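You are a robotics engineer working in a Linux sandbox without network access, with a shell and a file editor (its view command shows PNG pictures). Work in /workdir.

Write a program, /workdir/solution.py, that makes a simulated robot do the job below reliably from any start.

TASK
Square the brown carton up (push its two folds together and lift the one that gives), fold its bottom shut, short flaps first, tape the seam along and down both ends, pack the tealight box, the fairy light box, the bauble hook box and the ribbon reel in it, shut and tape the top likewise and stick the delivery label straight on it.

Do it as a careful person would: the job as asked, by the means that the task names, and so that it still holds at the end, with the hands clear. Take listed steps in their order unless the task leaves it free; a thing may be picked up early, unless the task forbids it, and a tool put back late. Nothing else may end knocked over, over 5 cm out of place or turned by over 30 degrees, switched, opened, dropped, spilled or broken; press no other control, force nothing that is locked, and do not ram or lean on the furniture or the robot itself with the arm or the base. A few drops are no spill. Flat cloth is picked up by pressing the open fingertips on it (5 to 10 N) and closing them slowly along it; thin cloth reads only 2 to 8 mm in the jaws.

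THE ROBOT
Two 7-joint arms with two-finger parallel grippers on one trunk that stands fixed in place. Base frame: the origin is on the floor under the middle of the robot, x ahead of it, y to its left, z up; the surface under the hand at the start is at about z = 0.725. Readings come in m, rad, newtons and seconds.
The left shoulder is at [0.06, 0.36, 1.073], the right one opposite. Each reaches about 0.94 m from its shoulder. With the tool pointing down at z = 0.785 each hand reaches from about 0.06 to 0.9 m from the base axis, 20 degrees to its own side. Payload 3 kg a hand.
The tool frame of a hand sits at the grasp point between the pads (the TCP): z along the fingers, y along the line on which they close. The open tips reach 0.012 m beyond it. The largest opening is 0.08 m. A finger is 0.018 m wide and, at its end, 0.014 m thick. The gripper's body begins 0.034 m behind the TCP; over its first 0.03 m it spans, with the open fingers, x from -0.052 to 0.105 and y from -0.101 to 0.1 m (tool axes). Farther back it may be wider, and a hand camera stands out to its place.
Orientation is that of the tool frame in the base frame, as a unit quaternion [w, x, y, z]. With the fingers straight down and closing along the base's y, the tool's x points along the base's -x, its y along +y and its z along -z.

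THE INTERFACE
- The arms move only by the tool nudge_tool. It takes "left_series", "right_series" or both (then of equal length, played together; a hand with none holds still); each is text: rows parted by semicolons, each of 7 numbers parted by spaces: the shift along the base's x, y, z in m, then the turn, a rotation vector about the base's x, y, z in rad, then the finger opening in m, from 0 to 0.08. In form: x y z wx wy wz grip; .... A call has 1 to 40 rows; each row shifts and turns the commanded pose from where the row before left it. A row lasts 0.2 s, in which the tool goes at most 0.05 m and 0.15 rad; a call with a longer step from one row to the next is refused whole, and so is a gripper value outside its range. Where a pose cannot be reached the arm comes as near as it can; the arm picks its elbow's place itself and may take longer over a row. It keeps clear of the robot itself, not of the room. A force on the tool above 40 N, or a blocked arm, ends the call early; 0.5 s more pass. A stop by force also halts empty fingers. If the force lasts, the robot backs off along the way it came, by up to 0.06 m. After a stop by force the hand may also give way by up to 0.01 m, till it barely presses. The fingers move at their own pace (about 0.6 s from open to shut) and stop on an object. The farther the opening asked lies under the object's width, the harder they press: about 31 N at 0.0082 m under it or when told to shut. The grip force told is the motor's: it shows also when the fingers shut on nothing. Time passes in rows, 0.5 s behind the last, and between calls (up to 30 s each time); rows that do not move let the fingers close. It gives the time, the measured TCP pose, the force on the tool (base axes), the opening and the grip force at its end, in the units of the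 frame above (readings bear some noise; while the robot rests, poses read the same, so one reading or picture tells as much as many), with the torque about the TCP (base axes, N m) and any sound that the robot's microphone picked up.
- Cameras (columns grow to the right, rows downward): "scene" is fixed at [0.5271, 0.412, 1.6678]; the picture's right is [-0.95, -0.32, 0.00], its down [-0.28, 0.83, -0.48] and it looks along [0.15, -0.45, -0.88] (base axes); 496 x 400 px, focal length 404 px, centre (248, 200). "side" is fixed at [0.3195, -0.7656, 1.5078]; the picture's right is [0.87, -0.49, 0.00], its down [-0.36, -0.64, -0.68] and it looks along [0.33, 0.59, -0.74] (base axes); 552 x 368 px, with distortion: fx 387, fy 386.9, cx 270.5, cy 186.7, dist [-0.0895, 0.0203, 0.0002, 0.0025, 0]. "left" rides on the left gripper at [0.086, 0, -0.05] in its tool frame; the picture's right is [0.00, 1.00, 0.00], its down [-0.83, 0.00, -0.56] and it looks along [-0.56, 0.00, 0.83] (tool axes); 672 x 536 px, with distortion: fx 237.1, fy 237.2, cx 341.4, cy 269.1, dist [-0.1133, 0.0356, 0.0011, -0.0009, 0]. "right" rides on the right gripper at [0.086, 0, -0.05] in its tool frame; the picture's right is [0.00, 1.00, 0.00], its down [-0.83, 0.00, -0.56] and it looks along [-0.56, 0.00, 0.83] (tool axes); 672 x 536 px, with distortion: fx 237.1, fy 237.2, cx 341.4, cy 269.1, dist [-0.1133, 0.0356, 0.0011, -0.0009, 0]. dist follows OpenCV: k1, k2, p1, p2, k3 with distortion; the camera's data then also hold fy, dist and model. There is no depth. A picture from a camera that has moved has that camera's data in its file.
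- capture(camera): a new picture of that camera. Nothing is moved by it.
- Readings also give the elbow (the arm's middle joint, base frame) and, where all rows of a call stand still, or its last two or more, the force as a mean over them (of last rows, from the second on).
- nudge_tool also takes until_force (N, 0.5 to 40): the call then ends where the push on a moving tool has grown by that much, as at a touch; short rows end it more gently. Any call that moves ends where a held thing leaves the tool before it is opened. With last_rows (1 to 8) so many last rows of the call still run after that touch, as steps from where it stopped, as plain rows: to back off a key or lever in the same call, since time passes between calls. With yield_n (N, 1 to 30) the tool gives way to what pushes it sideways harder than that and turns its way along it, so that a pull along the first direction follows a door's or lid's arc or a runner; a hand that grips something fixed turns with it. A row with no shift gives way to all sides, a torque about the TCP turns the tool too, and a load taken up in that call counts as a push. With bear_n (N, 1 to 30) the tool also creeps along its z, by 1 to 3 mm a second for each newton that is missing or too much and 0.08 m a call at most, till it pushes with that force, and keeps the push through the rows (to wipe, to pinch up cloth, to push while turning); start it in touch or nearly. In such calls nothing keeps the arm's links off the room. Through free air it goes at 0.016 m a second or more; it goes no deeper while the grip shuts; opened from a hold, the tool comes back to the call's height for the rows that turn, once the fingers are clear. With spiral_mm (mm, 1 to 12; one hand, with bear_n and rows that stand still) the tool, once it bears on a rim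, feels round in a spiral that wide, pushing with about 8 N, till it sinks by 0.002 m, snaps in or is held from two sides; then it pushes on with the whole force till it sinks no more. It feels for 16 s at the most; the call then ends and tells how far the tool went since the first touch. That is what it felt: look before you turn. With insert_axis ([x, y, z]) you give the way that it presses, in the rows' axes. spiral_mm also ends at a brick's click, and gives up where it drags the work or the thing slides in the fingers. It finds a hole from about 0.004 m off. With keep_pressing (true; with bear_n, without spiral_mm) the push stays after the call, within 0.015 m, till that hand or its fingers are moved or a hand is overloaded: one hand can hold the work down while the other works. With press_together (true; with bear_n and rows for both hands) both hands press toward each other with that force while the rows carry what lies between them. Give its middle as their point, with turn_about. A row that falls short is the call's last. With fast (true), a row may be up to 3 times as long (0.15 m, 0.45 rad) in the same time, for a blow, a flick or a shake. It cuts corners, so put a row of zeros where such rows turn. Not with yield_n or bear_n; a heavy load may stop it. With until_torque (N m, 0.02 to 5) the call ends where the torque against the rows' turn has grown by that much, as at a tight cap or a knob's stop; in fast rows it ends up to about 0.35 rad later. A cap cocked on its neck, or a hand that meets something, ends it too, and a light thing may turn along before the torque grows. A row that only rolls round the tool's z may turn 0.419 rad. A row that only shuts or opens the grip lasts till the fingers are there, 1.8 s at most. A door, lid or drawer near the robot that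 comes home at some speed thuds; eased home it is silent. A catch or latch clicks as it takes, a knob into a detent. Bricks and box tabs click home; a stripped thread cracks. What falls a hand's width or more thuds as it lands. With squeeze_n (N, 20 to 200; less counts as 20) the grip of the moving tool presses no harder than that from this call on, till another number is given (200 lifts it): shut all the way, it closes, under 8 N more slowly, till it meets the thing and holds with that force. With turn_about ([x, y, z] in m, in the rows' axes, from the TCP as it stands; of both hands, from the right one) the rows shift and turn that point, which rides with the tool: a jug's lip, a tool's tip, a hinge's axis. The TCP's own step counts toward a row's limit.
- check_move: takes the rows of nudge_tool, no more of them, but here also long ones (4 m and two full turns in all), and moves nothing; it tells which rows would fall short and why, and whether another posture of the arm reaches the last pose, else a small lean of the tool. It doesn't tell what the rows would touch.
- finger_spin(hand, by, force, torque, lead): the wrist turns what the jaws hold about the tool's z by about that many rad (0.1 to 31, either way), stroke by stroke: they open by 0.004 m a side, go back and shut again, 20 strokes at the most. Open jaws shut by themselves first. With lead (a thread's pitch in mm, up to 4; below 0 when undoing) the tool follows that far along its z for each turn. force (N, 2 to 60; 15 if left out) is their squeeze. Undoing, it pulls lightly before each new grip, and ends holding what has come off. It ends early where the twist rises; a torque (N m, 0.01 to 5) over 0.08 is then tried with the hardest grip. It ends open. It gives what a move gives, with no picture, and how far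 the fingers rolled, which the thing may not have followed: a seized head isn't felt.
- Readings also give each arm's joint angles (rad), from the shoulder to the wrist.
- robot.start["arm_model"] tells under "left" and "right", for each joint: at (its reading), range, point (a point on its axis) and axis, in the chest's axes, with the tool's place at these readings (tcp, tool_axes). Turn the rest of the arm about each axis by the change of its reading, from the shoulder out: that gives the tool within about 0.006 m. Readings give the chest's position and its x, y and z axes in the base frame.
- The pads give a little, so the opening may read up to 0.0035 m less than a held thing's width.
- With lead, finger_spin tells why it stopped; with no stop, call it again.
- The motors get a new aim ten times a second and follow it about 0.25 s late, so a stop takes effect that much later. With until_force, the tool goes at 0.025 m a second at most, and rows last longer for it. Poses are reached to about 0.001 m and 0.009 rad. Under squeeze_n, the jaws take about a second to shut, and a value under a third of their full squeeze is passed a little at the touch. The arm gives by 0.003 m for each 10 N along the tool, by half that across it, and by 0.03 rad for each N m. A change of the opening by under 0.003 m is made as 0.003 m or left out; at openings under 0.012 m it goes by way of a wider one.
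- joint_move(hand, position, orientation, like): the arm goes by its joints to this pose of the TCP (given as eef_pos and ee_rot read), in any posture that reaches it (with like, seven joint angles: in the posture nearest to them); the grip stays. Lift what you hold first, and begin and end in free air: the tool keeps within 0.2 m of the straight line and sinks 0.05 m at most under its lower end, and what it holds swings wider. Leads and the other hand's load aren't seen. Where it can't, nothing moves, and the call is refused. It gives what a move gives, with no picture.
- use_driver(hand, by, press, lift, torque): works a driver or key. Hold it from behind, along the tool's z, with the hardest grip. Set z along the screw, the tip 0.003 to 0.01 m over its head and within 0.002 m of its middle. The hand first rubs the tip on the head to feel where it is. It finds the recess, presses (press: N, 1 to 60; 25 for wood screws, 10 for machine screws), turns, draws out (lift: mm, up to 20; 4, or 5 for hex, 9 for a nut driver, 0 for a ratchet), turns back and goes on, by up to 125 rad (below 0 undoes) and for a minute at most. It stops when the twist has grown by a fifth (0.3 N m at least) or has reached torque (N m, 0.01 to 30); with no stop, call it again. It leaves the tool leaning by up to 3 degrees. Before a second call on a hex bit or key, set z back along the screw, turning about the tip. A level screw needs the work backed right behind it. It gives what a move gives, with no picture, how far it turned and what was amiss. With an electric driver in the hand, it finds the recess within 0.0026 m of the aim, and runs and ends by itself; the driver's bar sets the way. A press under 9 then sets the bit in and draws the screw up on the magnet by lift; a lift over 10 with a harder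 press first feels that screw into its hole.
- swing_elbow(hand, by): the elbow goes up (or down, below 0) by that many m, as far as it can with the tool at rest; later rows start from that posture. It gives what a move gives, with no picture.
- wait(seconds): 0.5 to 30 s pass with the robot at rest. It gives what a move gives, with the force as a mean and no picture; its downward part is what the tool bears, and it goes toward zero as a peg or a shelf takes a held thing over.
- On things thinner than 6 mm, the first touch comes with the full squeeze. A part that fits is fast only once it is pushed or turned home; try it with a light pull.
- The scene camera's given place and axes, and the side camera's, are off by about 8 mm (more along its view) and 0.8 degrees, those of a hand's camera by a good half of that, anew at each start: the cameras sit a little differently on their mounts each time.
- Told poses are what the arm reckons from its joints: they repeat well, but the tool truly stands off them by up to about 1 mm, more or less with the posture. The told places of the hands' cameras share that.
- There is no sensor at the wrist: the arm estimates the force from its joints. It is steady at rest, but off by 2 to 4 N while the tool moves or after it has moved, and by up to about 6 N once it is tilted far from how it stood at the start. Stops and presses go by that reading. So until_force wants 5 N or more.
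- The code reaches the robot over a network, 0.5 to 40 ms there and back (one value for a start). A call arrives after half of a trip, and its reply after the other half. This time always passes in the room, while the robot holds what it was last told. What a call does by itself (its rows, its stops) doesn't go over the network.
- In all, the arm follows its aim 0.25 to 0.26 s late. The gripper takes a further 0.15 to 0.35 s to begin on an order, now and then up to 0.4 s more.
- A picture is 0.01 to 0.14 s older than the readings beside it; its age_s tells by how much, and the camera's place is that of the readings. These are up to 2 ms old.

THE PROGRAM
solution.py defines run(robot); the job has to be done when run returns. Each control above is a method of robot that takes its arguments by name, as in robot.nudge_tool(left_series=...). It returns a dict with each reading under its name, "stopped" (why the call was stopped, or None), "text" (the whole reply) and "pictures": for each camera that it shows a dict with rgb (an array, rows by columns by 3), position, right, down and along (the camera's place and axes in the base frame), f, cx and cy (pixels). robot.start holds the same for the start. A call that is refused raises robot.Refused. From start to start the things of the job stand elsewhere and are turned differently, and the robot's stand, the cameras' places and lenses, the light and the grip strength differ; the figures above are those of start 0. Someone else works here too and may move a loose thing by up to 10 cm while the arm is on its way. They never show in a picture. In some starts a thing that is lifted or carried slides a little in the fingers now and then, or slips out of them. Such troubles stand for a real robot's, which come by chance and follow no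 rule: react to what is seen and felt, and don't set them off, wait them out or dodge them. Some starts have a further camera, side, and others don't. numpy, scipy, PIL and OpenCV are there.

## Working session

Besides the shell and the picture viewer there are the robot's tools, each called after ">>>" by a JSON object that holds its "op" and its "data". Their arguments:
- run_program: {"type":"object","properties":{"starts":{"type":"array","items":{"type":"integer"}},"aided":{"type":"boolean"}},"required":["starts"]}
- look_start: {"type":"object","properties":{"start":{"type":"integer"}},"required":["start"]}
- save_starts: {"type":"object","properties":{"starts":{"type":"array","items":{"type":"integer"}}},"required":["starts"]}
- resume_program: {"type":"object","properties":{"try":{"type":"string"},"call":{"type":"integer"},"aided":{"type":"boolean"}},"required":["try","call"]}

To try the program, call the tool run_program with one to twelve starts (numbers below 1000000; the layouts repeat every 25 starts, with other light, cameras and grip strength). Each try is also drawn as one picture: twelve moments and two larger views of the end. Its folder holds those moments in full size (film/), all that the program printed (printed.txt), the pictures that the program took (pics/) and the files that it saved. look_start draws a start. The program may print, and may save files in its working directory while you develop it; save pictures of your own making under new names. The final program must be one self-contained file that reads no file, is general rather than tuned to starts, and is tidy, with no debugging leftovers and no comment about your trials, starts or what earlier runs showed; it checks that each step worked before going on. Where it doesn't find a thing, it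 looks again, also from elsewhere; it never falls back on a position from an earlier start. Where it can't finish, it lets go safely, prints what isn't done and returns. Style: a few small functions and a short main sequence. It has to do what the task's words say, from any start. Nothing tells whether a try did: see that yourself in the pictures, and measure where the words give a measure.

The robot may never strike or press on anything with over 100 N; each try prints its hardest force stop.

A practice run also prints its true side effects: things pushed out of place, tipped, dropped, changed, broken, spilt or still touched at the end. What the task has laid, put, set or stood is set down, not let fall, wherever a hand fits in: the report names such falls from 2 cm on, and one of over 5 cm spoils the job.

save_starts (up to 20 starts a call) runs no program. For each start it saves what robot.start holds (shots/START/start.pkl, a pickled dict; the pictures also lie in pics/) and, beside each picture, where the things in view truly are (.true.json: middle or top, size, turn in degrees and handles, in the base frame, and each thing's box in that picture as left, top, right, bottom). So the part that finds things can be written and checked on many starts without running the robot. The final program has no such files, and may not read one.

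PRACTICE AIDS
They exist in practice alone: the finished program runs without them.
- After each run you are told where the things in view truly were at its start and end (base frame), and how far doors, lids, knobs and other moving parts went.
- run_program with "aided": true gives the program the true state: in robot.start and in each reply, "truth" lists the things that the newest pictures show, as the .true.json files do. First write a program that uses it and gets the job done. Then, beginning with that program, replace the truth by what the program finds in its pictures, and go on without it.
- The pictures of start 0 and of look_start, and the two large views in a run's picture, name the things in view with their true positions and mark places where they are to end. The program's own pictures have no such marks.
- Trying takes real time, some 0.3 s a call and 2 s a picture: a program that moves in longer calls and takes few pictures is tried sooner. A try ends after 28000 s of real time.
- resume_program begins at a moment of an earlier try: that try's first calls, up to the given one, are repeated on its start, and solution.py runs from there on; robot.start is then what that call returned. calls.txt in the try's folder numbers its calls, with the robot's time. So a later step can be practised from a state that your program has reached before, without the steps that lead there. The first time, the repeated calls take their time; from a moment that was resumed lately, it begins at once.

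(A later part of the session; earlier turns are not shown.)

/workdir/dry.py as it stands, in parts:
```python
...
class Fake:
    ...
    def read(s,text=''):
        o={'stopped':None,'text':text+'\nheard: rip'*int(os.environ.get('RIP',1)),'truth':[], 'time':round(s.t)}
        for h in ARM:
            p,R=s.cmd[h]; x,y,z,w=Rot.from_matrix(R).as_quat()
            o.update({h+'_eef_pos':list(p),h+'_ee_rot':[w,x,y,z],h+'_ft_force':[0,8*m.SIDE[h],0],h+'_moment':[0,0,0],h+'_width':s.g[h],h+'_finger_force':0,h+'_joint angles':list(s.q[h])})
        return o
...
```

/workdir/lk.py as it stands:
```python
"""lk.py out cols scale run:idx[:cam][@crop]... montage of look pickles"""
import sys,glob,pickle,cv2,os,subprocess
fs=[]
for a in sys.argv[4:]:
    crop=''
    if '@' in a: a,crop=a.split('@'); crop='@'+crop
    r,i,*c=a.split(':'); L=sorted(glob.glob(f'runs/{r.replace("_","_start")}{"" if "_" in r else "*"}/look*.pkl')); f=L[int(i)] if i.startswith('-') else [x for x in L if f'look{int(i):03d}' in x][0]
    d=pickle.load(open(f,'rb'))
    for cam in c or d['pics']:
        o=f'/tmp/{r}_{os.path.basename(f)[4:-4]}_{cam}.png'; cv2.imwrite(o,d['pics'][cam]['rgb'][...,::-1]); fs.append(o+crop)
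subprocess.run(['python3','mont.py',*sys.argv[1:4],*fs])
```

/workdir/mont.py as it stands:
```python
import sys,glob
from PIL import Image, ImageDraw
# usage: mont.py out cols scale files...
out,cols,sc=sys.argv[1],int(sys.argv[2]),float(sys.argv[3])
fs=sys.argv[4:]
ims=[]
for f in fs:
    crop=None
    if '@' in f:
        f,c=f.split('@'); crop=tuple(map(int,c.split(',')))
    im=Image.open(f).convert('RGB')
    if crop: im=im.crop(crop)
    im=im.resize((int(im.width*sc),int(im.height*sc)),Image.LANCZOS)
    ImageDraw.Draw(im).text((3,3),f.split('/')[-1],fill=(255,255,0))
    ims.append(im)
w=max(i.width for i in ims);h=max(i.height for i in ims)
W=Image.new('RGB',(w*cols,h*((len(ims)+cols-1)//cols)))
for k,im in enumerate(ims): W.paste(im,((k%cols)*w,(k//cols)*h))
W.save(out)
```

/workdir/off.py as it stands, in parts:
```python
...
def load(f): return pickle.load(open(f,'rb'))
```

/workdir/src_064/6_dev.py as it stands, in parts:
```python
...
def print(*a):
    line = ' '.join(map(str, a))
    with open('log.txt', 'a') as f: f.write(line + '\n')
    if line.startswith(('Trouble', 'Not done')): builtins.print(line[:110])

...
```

>>> {"op": "resume_program", "data": {"try": "064_start134", "call": 218}}

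```text
start 134: the program ran to its end; ended at 626 s after 82 calls; force stops 0; side effects: order carton front bottom is still touched; order gun is still touched; picture: runs/066_start134/film.png
truly, at the start (base frame, m): brown carton middle [0.701, -0.12, 0.727], turned -90.0 degrees; tealight box middle [0.596, 0.233, 0.743], turned -2.0 degrees; brown carton inside top [0.656, -0.12, 0.803], turned -90.0 degrees; fairy light box middle [0.793, 0.208, 0.745], turned -32.0 degrees; bauble hook box middle [0.687, 0.152, 0.737], turned -144.0 degrees; ribbon reel middle [0.883, -0.035, 0.74], turned -20.0 degrees; delivery label middle [0.801, -0.645, 0.8], turned -90.0 degrees; brown carton back bottom flap middle [0.612, -0.27, 0.736], turned to 0.0 degrees (shut 90.0, open 0.0); brown carton right bottom flap middle [0.616, -0.305, 0.729], turned to -0.0 degrees (shut 90.0, open 0.0); brown carton back wall middle [0.701, -0.27, 0.736], turned to 178.0 degrees (shut 90.0, open 0.0); brown carton right wall middle [0.701, -0.305, 0.729], turned to 2.0 degrees (shut 90.0, open 0.0); brown carton front bottom flap middle [0.612, -0.12, 0.727], turned to 0.0 degrees (shut 90.0, open 0.0); brown carton left bottom flap middle [0.616, -0.085, 0.733], turned to 0.0 degrees (shut 90.0, open 0.0); brown carton back top flap middle [0.79, -0.27, 0.736], turned to 0.0 degrees (shut 90.0, open 0.0); brown carton left wall middle [0.701, -0.085, 0.733], turned to 2.0 degrees (shut 90.0, open 0.0); red tape gun middle [0.725, -0.483, 0.754], turned 5.0 degrees
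truly, at the end (base frame, m): brown carton middle [0.583, 0.009, 0.851], turned 161.0 degrees; tealight box middle [0.596, 0.233, 0.743], turned -2.0 degrees; brown carton inside top [0.557, -0.064, 0.896], turned 161.0 degrees; fairy light box middle [0.793, 0.208, 0.745], turned -32.0 degrees; bauble hook box middle [0.687, 0.152, 0.737], turned -144.0 degrees; ribbon reel middle [0.601, 0.141, 0.74], turned -4.0 degrees; delivery label middle [0.801, -0.645, 0.8], turned -90.0 degrees; brown carton left bottom flap middle [0.624, -0.086, 0.898], turned to 90.0 degrees (shut 90.0, open 0.0); brown carton left wall middle [0.66, -0.1, 0.851], turned to 87.4 degrees (shut 90.0, open 0.0); brown carton front bottom flap middle [0.57, -0.027, 0.902], turned to 90.3 degrees (shut 90.0, open 0.0); red tape gun middle [0.451, -0.071, 0.971], turned 10.0 degrees; brown carton back bottom flap middle [0.538, -0.099, 0.913], turned to 72.9 degrees (shut 90.0, open 0.0); brown carton right bottom flap middle [0.484, -0.039, 0.898], turned to 90.0 degrees (shut 90.0, open 0.0); brown carton right wall middle [0.449, -0.025, 0.851], turned to 87.4 degrees (shut 90.0, open 0.0); brown carton left top flap middle [0.66, -0.1, 0.766], turned to -0.0 degrees (shut 90.0, open 0.0); brown carton back wall middle [0.526, -0.134, 0.851], turned to 92.6 degrees (shut 90.0, open 0.0)
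truly, parts that move: brown carton back bottom flap turns from 90 (shut) to 0 (open) degrees: 0 at the start, 0 to 90.3 on the way, 72.9 at the end; brown carton right bottom flap turns from 90 (shut) to 0 (open) degrees: -0 at the start, -0 to 90 on the way, 90 at the end; brown carton back wall turns from 90 (shut) to 0 (open) degrees: 178 at the start, 90.1 to 178 on the way, 92.6 at the end; brown carton right wall turns from 90 (shut) to 0 (open) degrees: 2 at the start, 2 to 89.9 on the way, 87.4 at the end; brown carton front bottom flap turns from 90 (shut) to 0 (open) degrees: 0 at the start, 0 to 90.3 on the way, 90.3 at the end; brown carton left bottom flap turns from 90 (shut) to 0 (open) degrees: 0 at the start, 0 to 90 on the way, 90 at the end; brown carton back top flap turns from 90 (shut) to 0 (open) degrees: 0 at the start, 0 to 0.9 on the way, 0.3 at the end; brown carton left wall turns from 90 (shut) to 0 (open) degrees: 2 at the start, 2 to 89.9 on the way, 87.4 at the end
```

```bash
cd /workdir; cat runs/066_start134/log.txt
```

```text
   gun 0.022 20.0 (array([ 0.3,  0.3, -0.1]), array([ 0.3,  0.1, -1.8]))
   in  -6.0 z -47.0 t 10 n 26 [ 0.4  1.8 -5. ] 0.03 0.022 [ 1.2 -0.  -0.2] q [1.04 1.03 1.24] 
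far 10 0.016 0.02 0
   in   0.0 z -50.0 t 10 n 4 [ 1.5  0.1 -5.5] 0.26 0.022 [0.4 0.2 0. ] q [1.1  1.04 1.21] 
   in   0.0 z -50.0 t 10 n 5 [ 0.5  0.  -6.5] 0.18 0.022 [ 0.9 -0.   0.4] q [1.1  1.04 1.22] heard: rip
   in   0.0 z -31.0 t 10 n 7 [ 0.3  0.4 -4.6] 0.01 0.022 [ 0.4 -0.1 -0.1] q [1.09 1.04 1.23] 
   in   0.0 z -12.0 t 10 n 7 [ 1.3  0.4 -3.8] 0.1 0.022 [-0.   0.6 -0.6] q [1.09 1.03 1.24] 
   in -18.0 z -12.0 t 10 n 3 [ 2.4  1.4 -5.1] 0.19 0.022 [ 0.5 -0.   0.5] q [0.92 1.   1.28] 
far 10 0.016 0.009 0
   in   0.0 z -50.0 t 10 n 5 [ 1.6  1.2 -5.8] 0.04 0.022 [ 0.7 -0.6  0.6] q [1.1  1.04 1.21] 
   in   0.0 z -50.0 t 10 n 6 [ 1.2  1.6 -6. ] 0.13 0.022 [ 0.3 -0.   0.7] q [1.1  1.04 1.21] 
   in   0.0 z -31.0 t 10 n 8 [ 0.9 -0.5 -5.1] 0.15 0.022 [ 0.6 -0.5  0.2] q [1.09 1.03 1.23] 
   in   0.0 z -12.0 t 10 n 8 [ 1.6  1.1 -6.2] 0.12 0.022 [ 0.3 -0.6 -0.5] q [1.08 1.03 1.24] heard: rip
   in -18.0 z -12.0 t 10 n 3 [ 1.3  0.3 -5.4] 0.23 0.022 [ 0.3  0.  -0.4] q [0.92 1.   1.27] 
far 10 0.016 0.0045 0
   in   0.0 z -50.0 t 10 n 5 [ 2.9  0.7 -5.4] 0.27 0.022 [ 1.  -0.3  0.3] q [1.1  1.03 1.21] heard: snap
   in   0.0 z -50.0 t 10 n 8 [-0.4  1.7 -5.6] 0.1 0.022 [ 0.7 -0.7  0.5] q [1.1  1.03 1.21] 
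   in   0.0 z -31.0 t 10 n 10 [ 1.2  0.3 -3.8] 0.19 0.022 [-0.2  0.1  0.1] q [1.1  1.03 1.22] 
   in   0.0 z -12.0 t 10 n 10 [ 1.3  0.9 -6. ] 0.1 0.022 [ 0.2 -0.2 -0.5] q [1.09 1.02 1.23] 
   in -18.0 z -12.0 t 10 n 3 [ 0.7  0.6 -4.2] 0.12 0.022 [ 0.7 -0.4  0.5] q [0.92 0.99 1.27] 
far 10 0.016 0.009 0.008
   in   0.0 z -50.0 t 10 n 5 [ 3.6  1.5 -6.1] 0.22 0.022 [ 1.5 -0.3  0.2] q [1.1  1.03 1.21] 
   in   0.0 z -50.0 t 10 n 6 [ 1.1  0.7 -4.3] 0.15 0.022 [ 0.3  0.1 -0.1] q [1.1  1.03 1.21] 
   in   0.0 z -31.0 t 10 n 9 [ 1.1  1.9 -6.3] 0.14 0.022 [ 0.3 -0.2 -0.1] q [1.1  1.02 1.22] 
   in   0.0 z -12.0 t 10 n 9 [ 1.2  1.2 -4.9] 0.12 0.022 [0.9 0.2 0.2] q [1.08 1.02 1.23] 
   in -18.0 z -12.0 t 10 n 3 [ 3.5  0.9 -4.5] 0.21 0.022 [ 0.3 -0.3  0. ] q [0.92 0.99 1.27] 
far 0 0.016 0.009 0
   in   0.0 z -50.0 t 0 n 5 [ 2.2  0.7 -4.9] 0.19 0.022 [ 0.4  0.2 -0.3] q [1.38 1.1  1.08] 
   in   0.0 z -50.0 t 0 n 6 [ 1.2 -0.2 -4.9] 0.19 0.022 [ 0.8  0.1 -0.7] q [1.38 1.1  1.09] 
   in   0.0 z -31.0 t 0 n 8 [ 1.3  1.1 -5. ] 0.24 0.022 [ 0.7 -0.1 -0. ] q [1.37 1.1  1.1 ] 
   in   0.0 z -12.0 t 0 n 8 [ 0.1  1.2 -5.5] 0.15 0.022 [-0.3  0.7 -0.1] q [1.36 1.09 1.11] 
   in -18.0 z -12.0 t 0 n 3 [ 1.8  2.4 -5.7] 0.19 0.022 [ 0.1  0.5 -0.1] q [1.25 1.06 1.13] 
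far 10 0.024 0.03 0
   in   0.0 z -50.0 t 10 n 5 [ 2.1 -0.2 -5.9] -0.01 0.022 [ 1.2 -1.4  0.8] q [1.09 1.01 1.21] 
   in   0.0 z -50.0 t 10 n 6 [ 2.3  1.5 -6. ] 0.12 0.022 [ 0.4  0.4 -0.1] q [1.09 1.02 1.21] 
   in   0.0 z -31.0 t 10 n 8 [ 0.9  0.8 -5.8] -0.14 0.022 [ 0.2  0.6 -0.7] q [1.09 1.01 1.22] 
   in   0.0 z -12.0 t 10 n 8 [ 2.3  1.1 -4.4] -0.08 0.022 [0.5 0.3 0.1] q [1.08 1.01 1.23] heard: rip
   in   4.0 z  16.0 t 10 n 8 [ 3.8  1.1 -5.8] -0.45 0.022 [ 3.6 -0.4 -0.4] q [1.09 1.01 1.24] 
   in  52.0 z   8.0 t -4 n 21 [ 8.  -0.1 -5. ] -0.61 0.0264 [ 4.9 -0.1  0.3] q [1.69 1.22 1.04] heard: rip
   steady [-2.8  1.8 24.7]
   in  20.0 z   7.5 t -6 n 24 [ 9.8 -0.9 -1.3] -1.27 0.0376 [12.7 -2.2  2.2] q [2.34 1.55 1.1 ] 
   in   6.0 z  13.0 t -30 n 7 [12.8 -2.  -6.4] -0.75 0.0378 [ 7.7 -1.7  2.3] q [2.66 1.85 1.09] 
   in  -3.0 z  -4.0 t -62 n 9 [1.9 3.6 5.4] -1.05 0.024 [4.6 6.4 8.9] q [3.   2.39 1.2 ] heard: snap
near -62 0.012 0.007
   in  -1.0 z  -8.0 t -62 n 1 [-0.8  5.8  4.4] -1.11 0.0244 [3.6 6.6 9.2] q [3.   2.39 1.2 ] 
   in  12.1 z   2.8 t -62 n 5 [ 2.   1.1 -2.4] -0.22 0.0244 [1.1 0.9 2.1] q [2.96 2.35 1.16] 
   in   0.0 z  -8.0 t -62 n 2 [4.  2.3 3.3] -0.91 0.0246 [5.5 4.8 8.5] q [2.99 2.39 1.2 ] 
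   in  12.1 z -17.2 t -62 n 7 [ 0.1  0.  -2.1] -0.51 0.0268 [1.4 2.  3. ] q [2.96 2.37 1.2 ] 
   in   0.0 z -28.0 t -62 n 2 [5.4 3.  2.5] -1.09 0.027 [6.1 4.7 9.3] q [2.98 2.41 1.23] 
   in  12.1 z -36.2 t -62 n 7 [ 1.9  2.2 -1.3] -0.43 0.0296 [1.9 2.  3.6] q [2.95 2.37 1.22] 
   in   0.0 z -47.0 t -62 n 2 [4.8 4.1 3.1] -1.21 0.0296 [ 6.9  4.4 10.2] q [2.97 2.41 1.25] 
near -69 0.012 0.007
   in  -1.0 z  -8.0 t -69 n 5 [ 0.8  0.6 -1. ] -0.14 0.025 [0.7 0.9 1.4] q [3.03 2.5  1.24] 
   in  12.1 z   2.8 t -69 n 5 [-0.3 -0.2 -4.7] -0.33 0.0238 [ 0.5 -1.3  0.9] q [3.   2.45 1.21] 
   in   0.0 z  -8.0 t -69 n 2 [4.  2.5 1.5] -0.74 0.0246 [1.8 0.6 4.3] q [3.03 2.51 1.23] 
   in  12.1 z -17.2 t -69 n 7 [ 1.4 -0.1 -2.2] -0.38 0.0264 [ 0.4 -0.   0.9] q [2.99 2.46 1.24] 
   in   0.0 z -28.0 t -69 n 2 [3.4 2.3 3.5] -0.93 0.0268 [4.5 1.8 6.3] q [3.02 2.49 1.28] 
   in  12.1 z -36.2 t -69 n 7 [-0.2  1.1 -1.2] -0.33 0.0292 [0.2 1.  0.6] q [2.98 2.46 1.26] 
   in   0.0 z -47.0 t -69 n 2 [4.6 2.  2.7] -1.19 0.0292 [4.4 2.4 8.1] q [3.   2.48 1.3 ] 
near -62 0.012 0.02
   in  -1.0 z  -8.0 t -62 n 5 [ 1.3  0.6 -2.8] -0.18 0.026 [ 0.8 -0.5  1.3] q [2.99 2.4  1.16] 
   in  12.1 z   2.8 t -62 n 3 [-0.2 -0.2 -3.4] -0.13 0.0248 [ 0.3 -0.6  0.6] q [2.96 2.36 1.15] 
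   in   0.0 z  -8.0 t -62 n 2 [2.6 1.  0.4] -0.78 0.0256 [2.6 0.5 4.2] q [2.99 2.42 1.17] 
   in  12.1 z -17.2 t -62 n 5 [-4.7 -0.8  0.5] -0.39 0.0272 [-0.3  0.9  1.4] q [2.96 2.37 1.18] 
   in   0.0 z -28.0 t -62 n 2 [3.3 2.2 3.2] -0.89 0.0278 [4.  1.  5.3] q [2.99 2.43 1.2 ] 
   in  12.1 z -36.2 t -62 n 5 [ 0.5 -0.5  0. ] -0.36 0.03 [0.4 1.4 0.8] q [2.95 2.39 1.21] 
   in   0.0 z -47.0 t -62 n 2 [3.2 3.  5.6] -1.03 0.03 [5.2 2.7 7.4] q [2.98 2.42 1.25] 
near -69 0.009 0.02
   in  -1.0 z  -8.0 t -69 n 5 [ 2.4  0.4 -1.7] -0.33 0.0256 [-0.2 -0.4 -0.5] q [3.03 2.51 1.23] 
   in   9.1 z  -0.8 t -69 n 3 [ 0.8  2.9 -2.1] -0.26 0.0246 [ 0.5 -0.5  0.5] q [3.01 2.47 1.22] 
   in   0.0 z  -8.0 t -69 n 2 [ 3.9 -0.1  1.6] -0.72 0.0248 [2.4 0.5 3.9] q [3.03 2.51 1.24] 
   in   9.1 z -20.8 t -69 n 5 [-0.4  0.3 -1.1] -0.44 0.0266 [1.1 0.2 2.2] q [3.   2.47 1.26] 
   in   0.0 z -28.0 t -69 n 2 [4.1 0.4 2.4] -0.85 0.0268 [3.7 0.9 5.8] q [3.02 2.51 1.28] 
   in   9.1 z -39.8 t -69 n 5 [ 0.   1.6 -0.2] -0.65 0.0292 [1.7 1.2 3.2] q [2.99 2.47 1.28] 
   in   0.0 z -47.0 t -69 n 2 [3.8 1.6 3.1] -1.09 0.0292 [4.3 1.9 7.2] q [3.   2.49 1.31] 
```

```bash
cd /workdir; ls runs/066_start134/*.pkl; python3 lk.py /tmp/a.png 4 0.72 066_134:1 066_134:2 066_134:3 066_134:4 066_134:5 066_134:6 066_134:7 066_134:8
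```

```text
runs/066_start134/look001_trial.pkl
runs/066_start134/look002_trial.pkl
runs/066_start134/look003_trial.pkl
runs/066_start134/look004_trial.pkl
runs/066_start134/look005_trial.pkl
runs/066_start134/look006_trial.pkl
runs/066_start134/look007_trial.pkl
runs/066_start134/look008_trial.pkl
runs/066_start134/look009_trial.pkl
runs/066_start134/look010_trial.pkl
runs/066_start134/look011_trial.pkl
```

View /tmp/a.png

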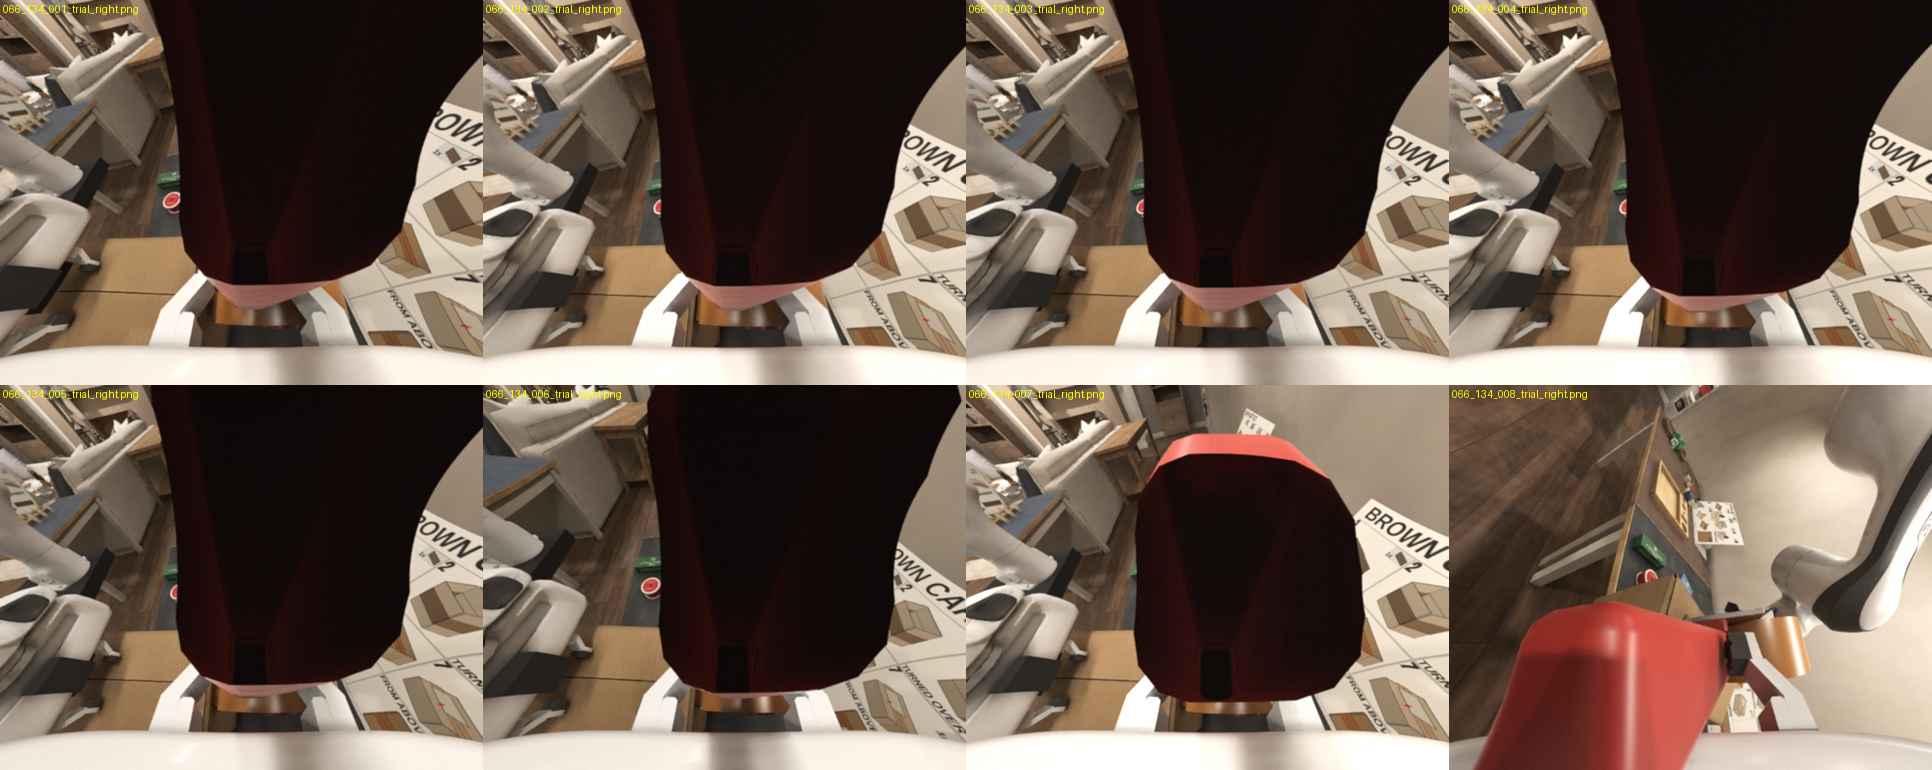

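```bash
cd /workdir; python3 - <<'E'
import glob,re
for d in sorted(glob.glob('runs/064_*')):
    L=open(d+'/log.txt').read().split('\n'); out=[]; cur=None
    for l in L:
        if l.startswith('   gun 0'):
            cur=[d[-3:], l.split()[2]]; out.append(cur)
        if l.startswith('   roll') and cur is not None:
            m=re.match(r'   roll \[(.*?)\] (\d+) \[(.*?)\] (\S+) (\S+) \(array\(\[(.*?)\]\), array\(\[(.*?)\]\)\) ?(.*)',l)
            k=[float(x) for x in m[1].split()]; o=[float(x) for x in m[7].split(',')]; h=m[8].replace('heard: ','').replace('rip','r').replace('snap','S').replace(', ','')
            w=float(m[5])*1000-22
            if k[2]==10 and k[3]==.004: cur.append(f'F{126-k[0]*1000:.0f}:{o[0]:.1f}/{w:.1f}{h}')
            elif k[2] in(-4,-6): cur.append(f'T{o[2]:.1f}{h}')
            elif k[2]==-62: cur.append(f'N{o[0]:.1f}/{m[4]}/{w:.1f}{h}')
            elif k[2]==-30: cur.append(f'C{m[4]}/{w:.1f}{h}')
        if l.startswith('   taped') and cur is not None and len(cur)>3 and '[' not in cur[-1]: cur.append(l[9:])
    for c in out:
        if len(c)>3: print(*c)
E
```

```text
103 25.0 F10:5.7/0.1r F16:5.0/0.8rr T6.3rr T6.6rrrrr N-4.5/0.67/1.1r N-4.4/0.6/1.8r C0.65/1.1S C0.22/0.1 [1. 1. 1.] [61, 62]
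103 25.0 F10:6.9/0.1r F16:6.0/0.8rr T5.8rr T6.0rrrr N-3.4/0.73/1.4r N-2.4/0.65/2.1rSrSr C0.64/1.4SrS C0.15/0.1 [1. 1. 1.] [80, 80]
124 41.1 F10:8.1/0.0r F16:8.8/0.0rr T5.3rr T5.9rrrr N-6.8/1.02/0.0r N-6.5/1.11/0.4r C0.61/0.0S C0.19/0.0 [1. 1. 1.] [61, 62]
124 40.6 F10:8.4/0.0r F16:9.0/0.4rr T3.8rr T4.2rrrr N-4.6/1.08/0.0r N-5.5/1.12/0.4r C0.72/0.0S C0.2/0.0 [1. 1. 1.] [80, 80]
129 43.1 F10:7.0/-0.1r F16:9.1/0.1rr T4.8rr T5.0rrrr N-6.5/1.32/0.2r N-6.4/1.41/0.6r C0.85/0.2S C0.19/-0.1 [1. 1. 1.] [60, 62]
129 43.1 F10:8.4/-0.1r F16:10.3/0.2rr T5.3rr T5.6rrrr N-7.0/1.09/0.1r N-6.6/1.34/0.6r C0.7/0.2S C0.26/-0.1 [1. 1. 1.] [80, 80]
130 25.9 F10:6.2/0.4r F16:5.5/1.0rr T7.7rrr T7.7rrrr N-3.7/0.56/1.0r N-3.7/0.7/1.4r C0.38/1.0S C0.12/0.1 [1. 1. 1.] [60, 60]
130 25.9 F10:6.2/0.4r F16:6.0/1.0rr T7.0rr T7.2rrrr N-4.5/0.32/0.7r N-4.1/0.53/1.4r C0.11/0.7S C-0.01/0.1 [1. 1. 1.] [80, 80]
134 20.2 F10:4.5/0.4 F14:5.0/0.6r F20:4.6/1.4 T6.6Srr T7.1rrrr N-3.8/0.78/1.4 N-3.4/0.68/2.0 C0.48/1.8 C0.2/1.6 [1. 0. 0.] [10, 31]
134 20.3 F10:5.7/0.0 F14:5.2/0.6 F18:6.1/0.8 F22:6.2/1.4r F28:4.9/2.2r T7.4rr T7.4rrrr N-2.8/0.72/1.8 N-2.7/0.71/2.4 C0.48/2.2 C0.08/1.8 [1. 0. 1.] [10, 62]
135 26.7 F10:6.0/0.2r F16:6.1/0.6rr T7.1rr T7.2rrrr N-4.8/0.56/0.9r N-4.5/0.62/1.7r C0.45/1.3S C-0.09/0.2 [1. 1. 1.] [59, 62]
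135 26.5 F10:5.7/0.2r F16:5.1/0.9rr T7.3rr T7.8rrrr N-5.5/0.62/0.9r N-5.0/0.79/1.7rSr C0.46/1.3S C-0.03/0.2 [1. 1. 1.] [80, 80]
136 44.1 F10:7.8/-0.2r F16:8.8/0.4rr T7.0rr T7.2rrrr N-6.8/1.15/0.4r N-8.1/1.15/0.6r C0.8/0.1S C0.2/-0.2 [1. 1. 1.] [61, 62]
136 44.3 F10:9.4/-0.2r F16:10.5/0.4rr T5.6rr T6.0rrrr N-5.8/0.95/0.1r N-6.0/1.15/0.6r C0.59/0.1S C0.26/-0.2 [1. 1. 1.] [80, 80]
142 24.1 F10:6.1/0.1 F14:6.5/0.4r F20:6.7/1.1rr T7.5rr T8.2rrrr N-3.8/0.35/1.8r N-3.5/0.29/2.1r C0.22/1.8S C-0.11/0.8 [1. 1. 1.] [61, 62]
142 23.8 F10:5.4/0.1r F16:6.0/0.8r T7.0rr T7.7rrrr N-4.3/0.36/1.4r N-3.6/0.37/2.1rSr C0.26/1.4S C-0.22/0.4 [1. 1. 1.] [80, 80]
148 22.8 F10:5.5/0.2r F16:5.8/0.8r T5.6rr T6.1rrrr N-4.1/0.38/1.2r N-2.9/0.4/1.9r C-0.01/1.3S C-0.18/0.6 [1. 1. 1.] [61, 62]
148 22.7 F10:5.5/0.4r F16:5.1/1.0r T6.0rr T6.3rrrr N-3.3/0.39/1.2r N-3.4/0.4/1.8r C-0.02/1.2 C-0.15/0.0 [1. 1. 1.] [80, 80]
154 21.8 F10:4.8/0.2r F16:4.5/0.9 T7.1Srr T7.4rrrr N-3.3/0.79/1.7 N-3.9/0.83/2.2Sr C0.88/1.5 C0.46/0.7 [1. 0. 0.] [30, 30]
154 21.9 F10:6.2/0.1 F14:5.9/0.6r F20:5.6/1.2 T8.0Srr T8.4rrrr N-3.6/0.85/1.7 N-3.7/0.85/2.3rr C0.8/1.7 C0.34/0.7 [1. 1. 0.] [60, 31]
154 22.1 F10:6.4/0.1r F16:6.6/0.7r T6.8rr T7.0rrrr N-2.1/0.97/1.7rr N-2.2/0.82/2.3r C0.52/1.7S C0.29/0.9 [1. 1. 1.] [59, 63]
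154 21.8 F10:5.7/0.2r F16:5.8/0.7r T6.6rr T7.0rrrr N-2.7/0.85/1.7 N-2.0/0.91/2.5 C0.68/1.8S C0.4/0.4 [1. 0. 1.] [46, 80]
154 21.8 F10:4.9/0.2r F16:4.9/0.9 T7.4Srr T7.5rrrr N-3.5/0.86/1.7r N-3.8/0.89/2.2 C0.73/1.7S C0.35/0.7 [1. 1. 1.] [76, 80]
159 27.7 F10:5.9/0.0r F16:6.2/0.3rr T5.3rr T5.7rrrr N-5.4/1.03/0.7r N-5.8/1.02/1.4r C0.47/1.0S C0.23/1.0 [1. 1. 1.] [61, 62]
159 28.3 F10:6.8/0.0r F16:7.3/0.7rr T6.1rr T6.3rrrr N-5.4/1.07/0.7r N-5.7/0.94/1.4r C0.43/1.0S C0.32/1.0 [1. 1. 1.] [80, 80]
162 21.2 F10:7.0/-0.1r F16:6.8/0.6r T7.0rr T6.3rrrr N-2.8/0.47/1.5r N-3.3/0.62/2.0r C0.14/2.0 C0.13/2.0 [1. 1. 1.] [61, 62]
162 21.1 F10:7.1/0.1 F14:7.0/0.4r F20:7.2/1.1rr T7.7rr T7.3rrrr N-3.1/0.59/1.5r N-2.8/0.57/2.1r C0.35/2.1 C0.19/2.1 [1. 1. 1.] [80, 80]
```

```bash
cd /workdir; for d in runs/063_* runs/064_*; do echo -n "${d: -3}: "; grep -B1 -E "^   pressed|^   taped" $d/log.txt | grep "sight carton" | sed -E 's/.*\[ *([0-9.]+) +(-?[0-9.]+) +(-?[0-9.]+) *\] \[.*/\1 \2 \3/' | awk '{printf "(%.3f %.3f %.0f) ", $1,$2,$3}' | cut -c1-150; echo; done | grep -v '^$'; python3 - <<'E'
import pickle
S=pickle.load(open('shots/9/start.pkl','rb')); print([j['range'] for j in S['arm_model']['right']['joints']] if 'joints' in S['arm_model']['right'] else S['arm_model']['right'])
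E
grep -n "WORK" src/*.py | cut -c1-200
```

```text
153: (0.653 -0.141 -8) (0.652 -0.142 -7) (0.646 -0.141 -9) (0.643 -0.139 -9) 
154: (0.646 -0.139 -7) (0.645 -0.139 -7) (0.638 -0.138 -8) (0.637 -0.139 -8) (0.637 -0.139 -8) (0.639 -0.138 -8) (0.639 -0.140 -8) (0.639 -0.141 -8) (0.640
155: (0.648 -0.138 -7) (0.647 -0.139 -7) (0.643 -0.139 -8) (0.644 -0.141 -8) 
156: (0.648 -0.141 -8) (0.649 -0.141 -7) (0.641 -0.132 -10) (0.642 -0.133 -10) 
157: (0.647 -0.139 -6) (0.649 -0.139 -6) (0.640 -0.136 -11) (0.641 -0.137 -10) 
158: (0.643 -0.137 -7) (0.644 -0.138 -6) (0.637 -0.140 -6) (0.639 -0.142 -6) 
159: (0.649 -0.139 -7) (0.648 -0.140 -7) (0.637 -0.136 -9) 
160: (0.643 -0.137 -7) (0.644 -0.138 -7) (0.635 -0.135 -8) (0.636 -0.138 -8) 
161: (0.648 -0.139 -8) (0.649 -0.140 -8) (0.639 -0.136 -8) (0.640 -0.138 -8) 
162: (0.647 -0.135 -5) (0.551 -0.122 -5) (0.552 -0.122 -5) (0.554 -0.128 -7) 
163: (0.647 -0.134 -6) (0.648 -0.134 -5) (0.635 -0.136 -8) (0.637 -0.136 -8) 
174: (0.652 -0.143 -7) (0.652 -0.143 -7) (0.643 -0.136 -12) (0.645 -0.136 -12) 
103: (0.646 -0.138 -8) (0.646 -0.137 -8) (0.641 -0.137 -10) (0.641 -0.138 -10) 
124: (0.648 -0.139 -7) (0.650 -0.139 -6) (0.633 -0.137 -9) (0.635 -0.139 -9) 
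129: (0.646 -0.139 -6) (0.646 -0.139 -6) (0.636 -0.138 -8) (0.638 -0.139 -7) 
130: (0.647 -0.142 -6) (0.649 -0.144 -6) (0.636 -0.129 -12) (0.637 -0.132 -12) 
134: (0.649 -0.135 -7) (0.644 -0.119 -7) (0.644 -0.121 -7) (0.644 -0.121 -7) (0.645 -0.119 -7) (0.644 -0.122 -7) (0.640 -0.137 -7) (0.639 -0.139 -7) (0.639
135: (0.646 -0.143 -8) (0.646 -0.143 -8) (0.639 -0.137 -9) (0.639 -0.137 -8) 
136: (0.647 -0.139 -8) (0.647 -0.139 -7) (0.634 -0.136 -8) (0.637 -0.139 -8) 
142: (0.649 -0.144 -7) (0.648 -0.143 -8) (0.638 -0.141 -8) (0.638 -0.140 -9) 
148: (0.646 -0.137 -6) (0.646 -0.136 -7) (0.632 -0.137 -7) (0.633 -0.138 -7) 
154: (0.648 -0.141 -7) (0.647 -0.140 -7) (0.647 -0.140 -7) (0.648 -0.141 -7) (0.647 -0.140 -7) (0.647 -0.140 -7) (0.649 -0.140 -7) (0.648 -0.141 -7) (0.642
159: (0.651 -0.139 -7) (0.650 -0.139 -8) (0.635 -0.137 -8) (0.635 -0.139 -7) 
162: (0.648 -0.137 -7) (0.649 -0.136 -8) (0.638 -0.137 -6) (0.639 -0.139 -6) 
{'at': [0.00436, -0.10664, 0.00663, 2.22337, 0.00052, 1.02451, 0.01047], 'range': [[-2.86234, 2.86234], [-1.72788, 1.72788], [-2.86234, 2.86234], [0.10472, 3.03687], [-2.86234, 2.86234], [-0.57596, 3.12414], [-3.64774, 2.07694]], 'point': [[0.06, -0.36, 0.0], [0.06, -0.36, 0.0], [0.0264, -0.3601, 0.3142], [0.1084, -0.3592, 0.323], [0.4794, -0.3553, 0.1941], [0.4794, -0.3553, 0.1941], [0.5674, -0.3544, 0.0872]], 'axis': [[0.0, 0.0, 1.0], [-0.0043, 1.0, 0.0], [-0.1065, -0.0005, 0.9943], [-0.0109, 0.9999, -0.0007], [0.8546, 0.0089, -0.5192], [-0.0106, 0.9999, -0.0003], [0.0005, -0.0003, -1.0]], 'slides': [False, False, False, False, False, False, False], 'tcp': [0.5675, -0.3544, -0.0128], 'tool_axes': [[-1.0, -0.0002, -0.0005], [-0.0002, 1.0, -0.0003], [0.0005, -0.0003, -1.0]]}
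src/1_core.py:21:WORK = np.array([0.646, -0.14, -7.0])    # where both hands reach all round the carton
src/4_steps.py:125:    spots = [WORK * (1, 1, 0) + offset for offset in offsets]
src/4_steps.py:128:        goal = max(spots, key=lambda spot: min(room_to_open(spot, others), 0.03) - 0.05 * apart(spot, WORK))
src/4_steps.py:186:    goal = vec(*at(WORK, 0.0365 * Y)[:2], WORK[2])
src/4_steps.py:202:    bench.spot['carton'], bench.form = WORK, form_in(bench.stance)
src/4_steps.py:256:        return placed(spot + share * (WORK - spot), clasp(side, point, 90 * share, hold))
src/4_steps.py:265:    arms.move(WORK, **both(clasp, [last + 0.015 * Z], [90], [hold]), step=0.02)
src/4_steps.py:266:    arms.move(WORK, **both(clasp, [last - 0.0005 * Z] * 2, [90, 90], [hold, 0.015]), step=0.005)
src/4_steps.py:267:    arms.move(WORK, **both(clasp, [last + 0.03 * Z], [90], [0.07]))
src/4_steps.py:612:    return np.concatenate([others, at(WORK, cloud(carton_shape(UPRIGHT, SPLAYED)))])
src/4_steps.py:897:            if apart(bench.spot['carton'], WORK) > 0.03:
src/4_steps.py:898:                slide_carton(bench, WORK)
```

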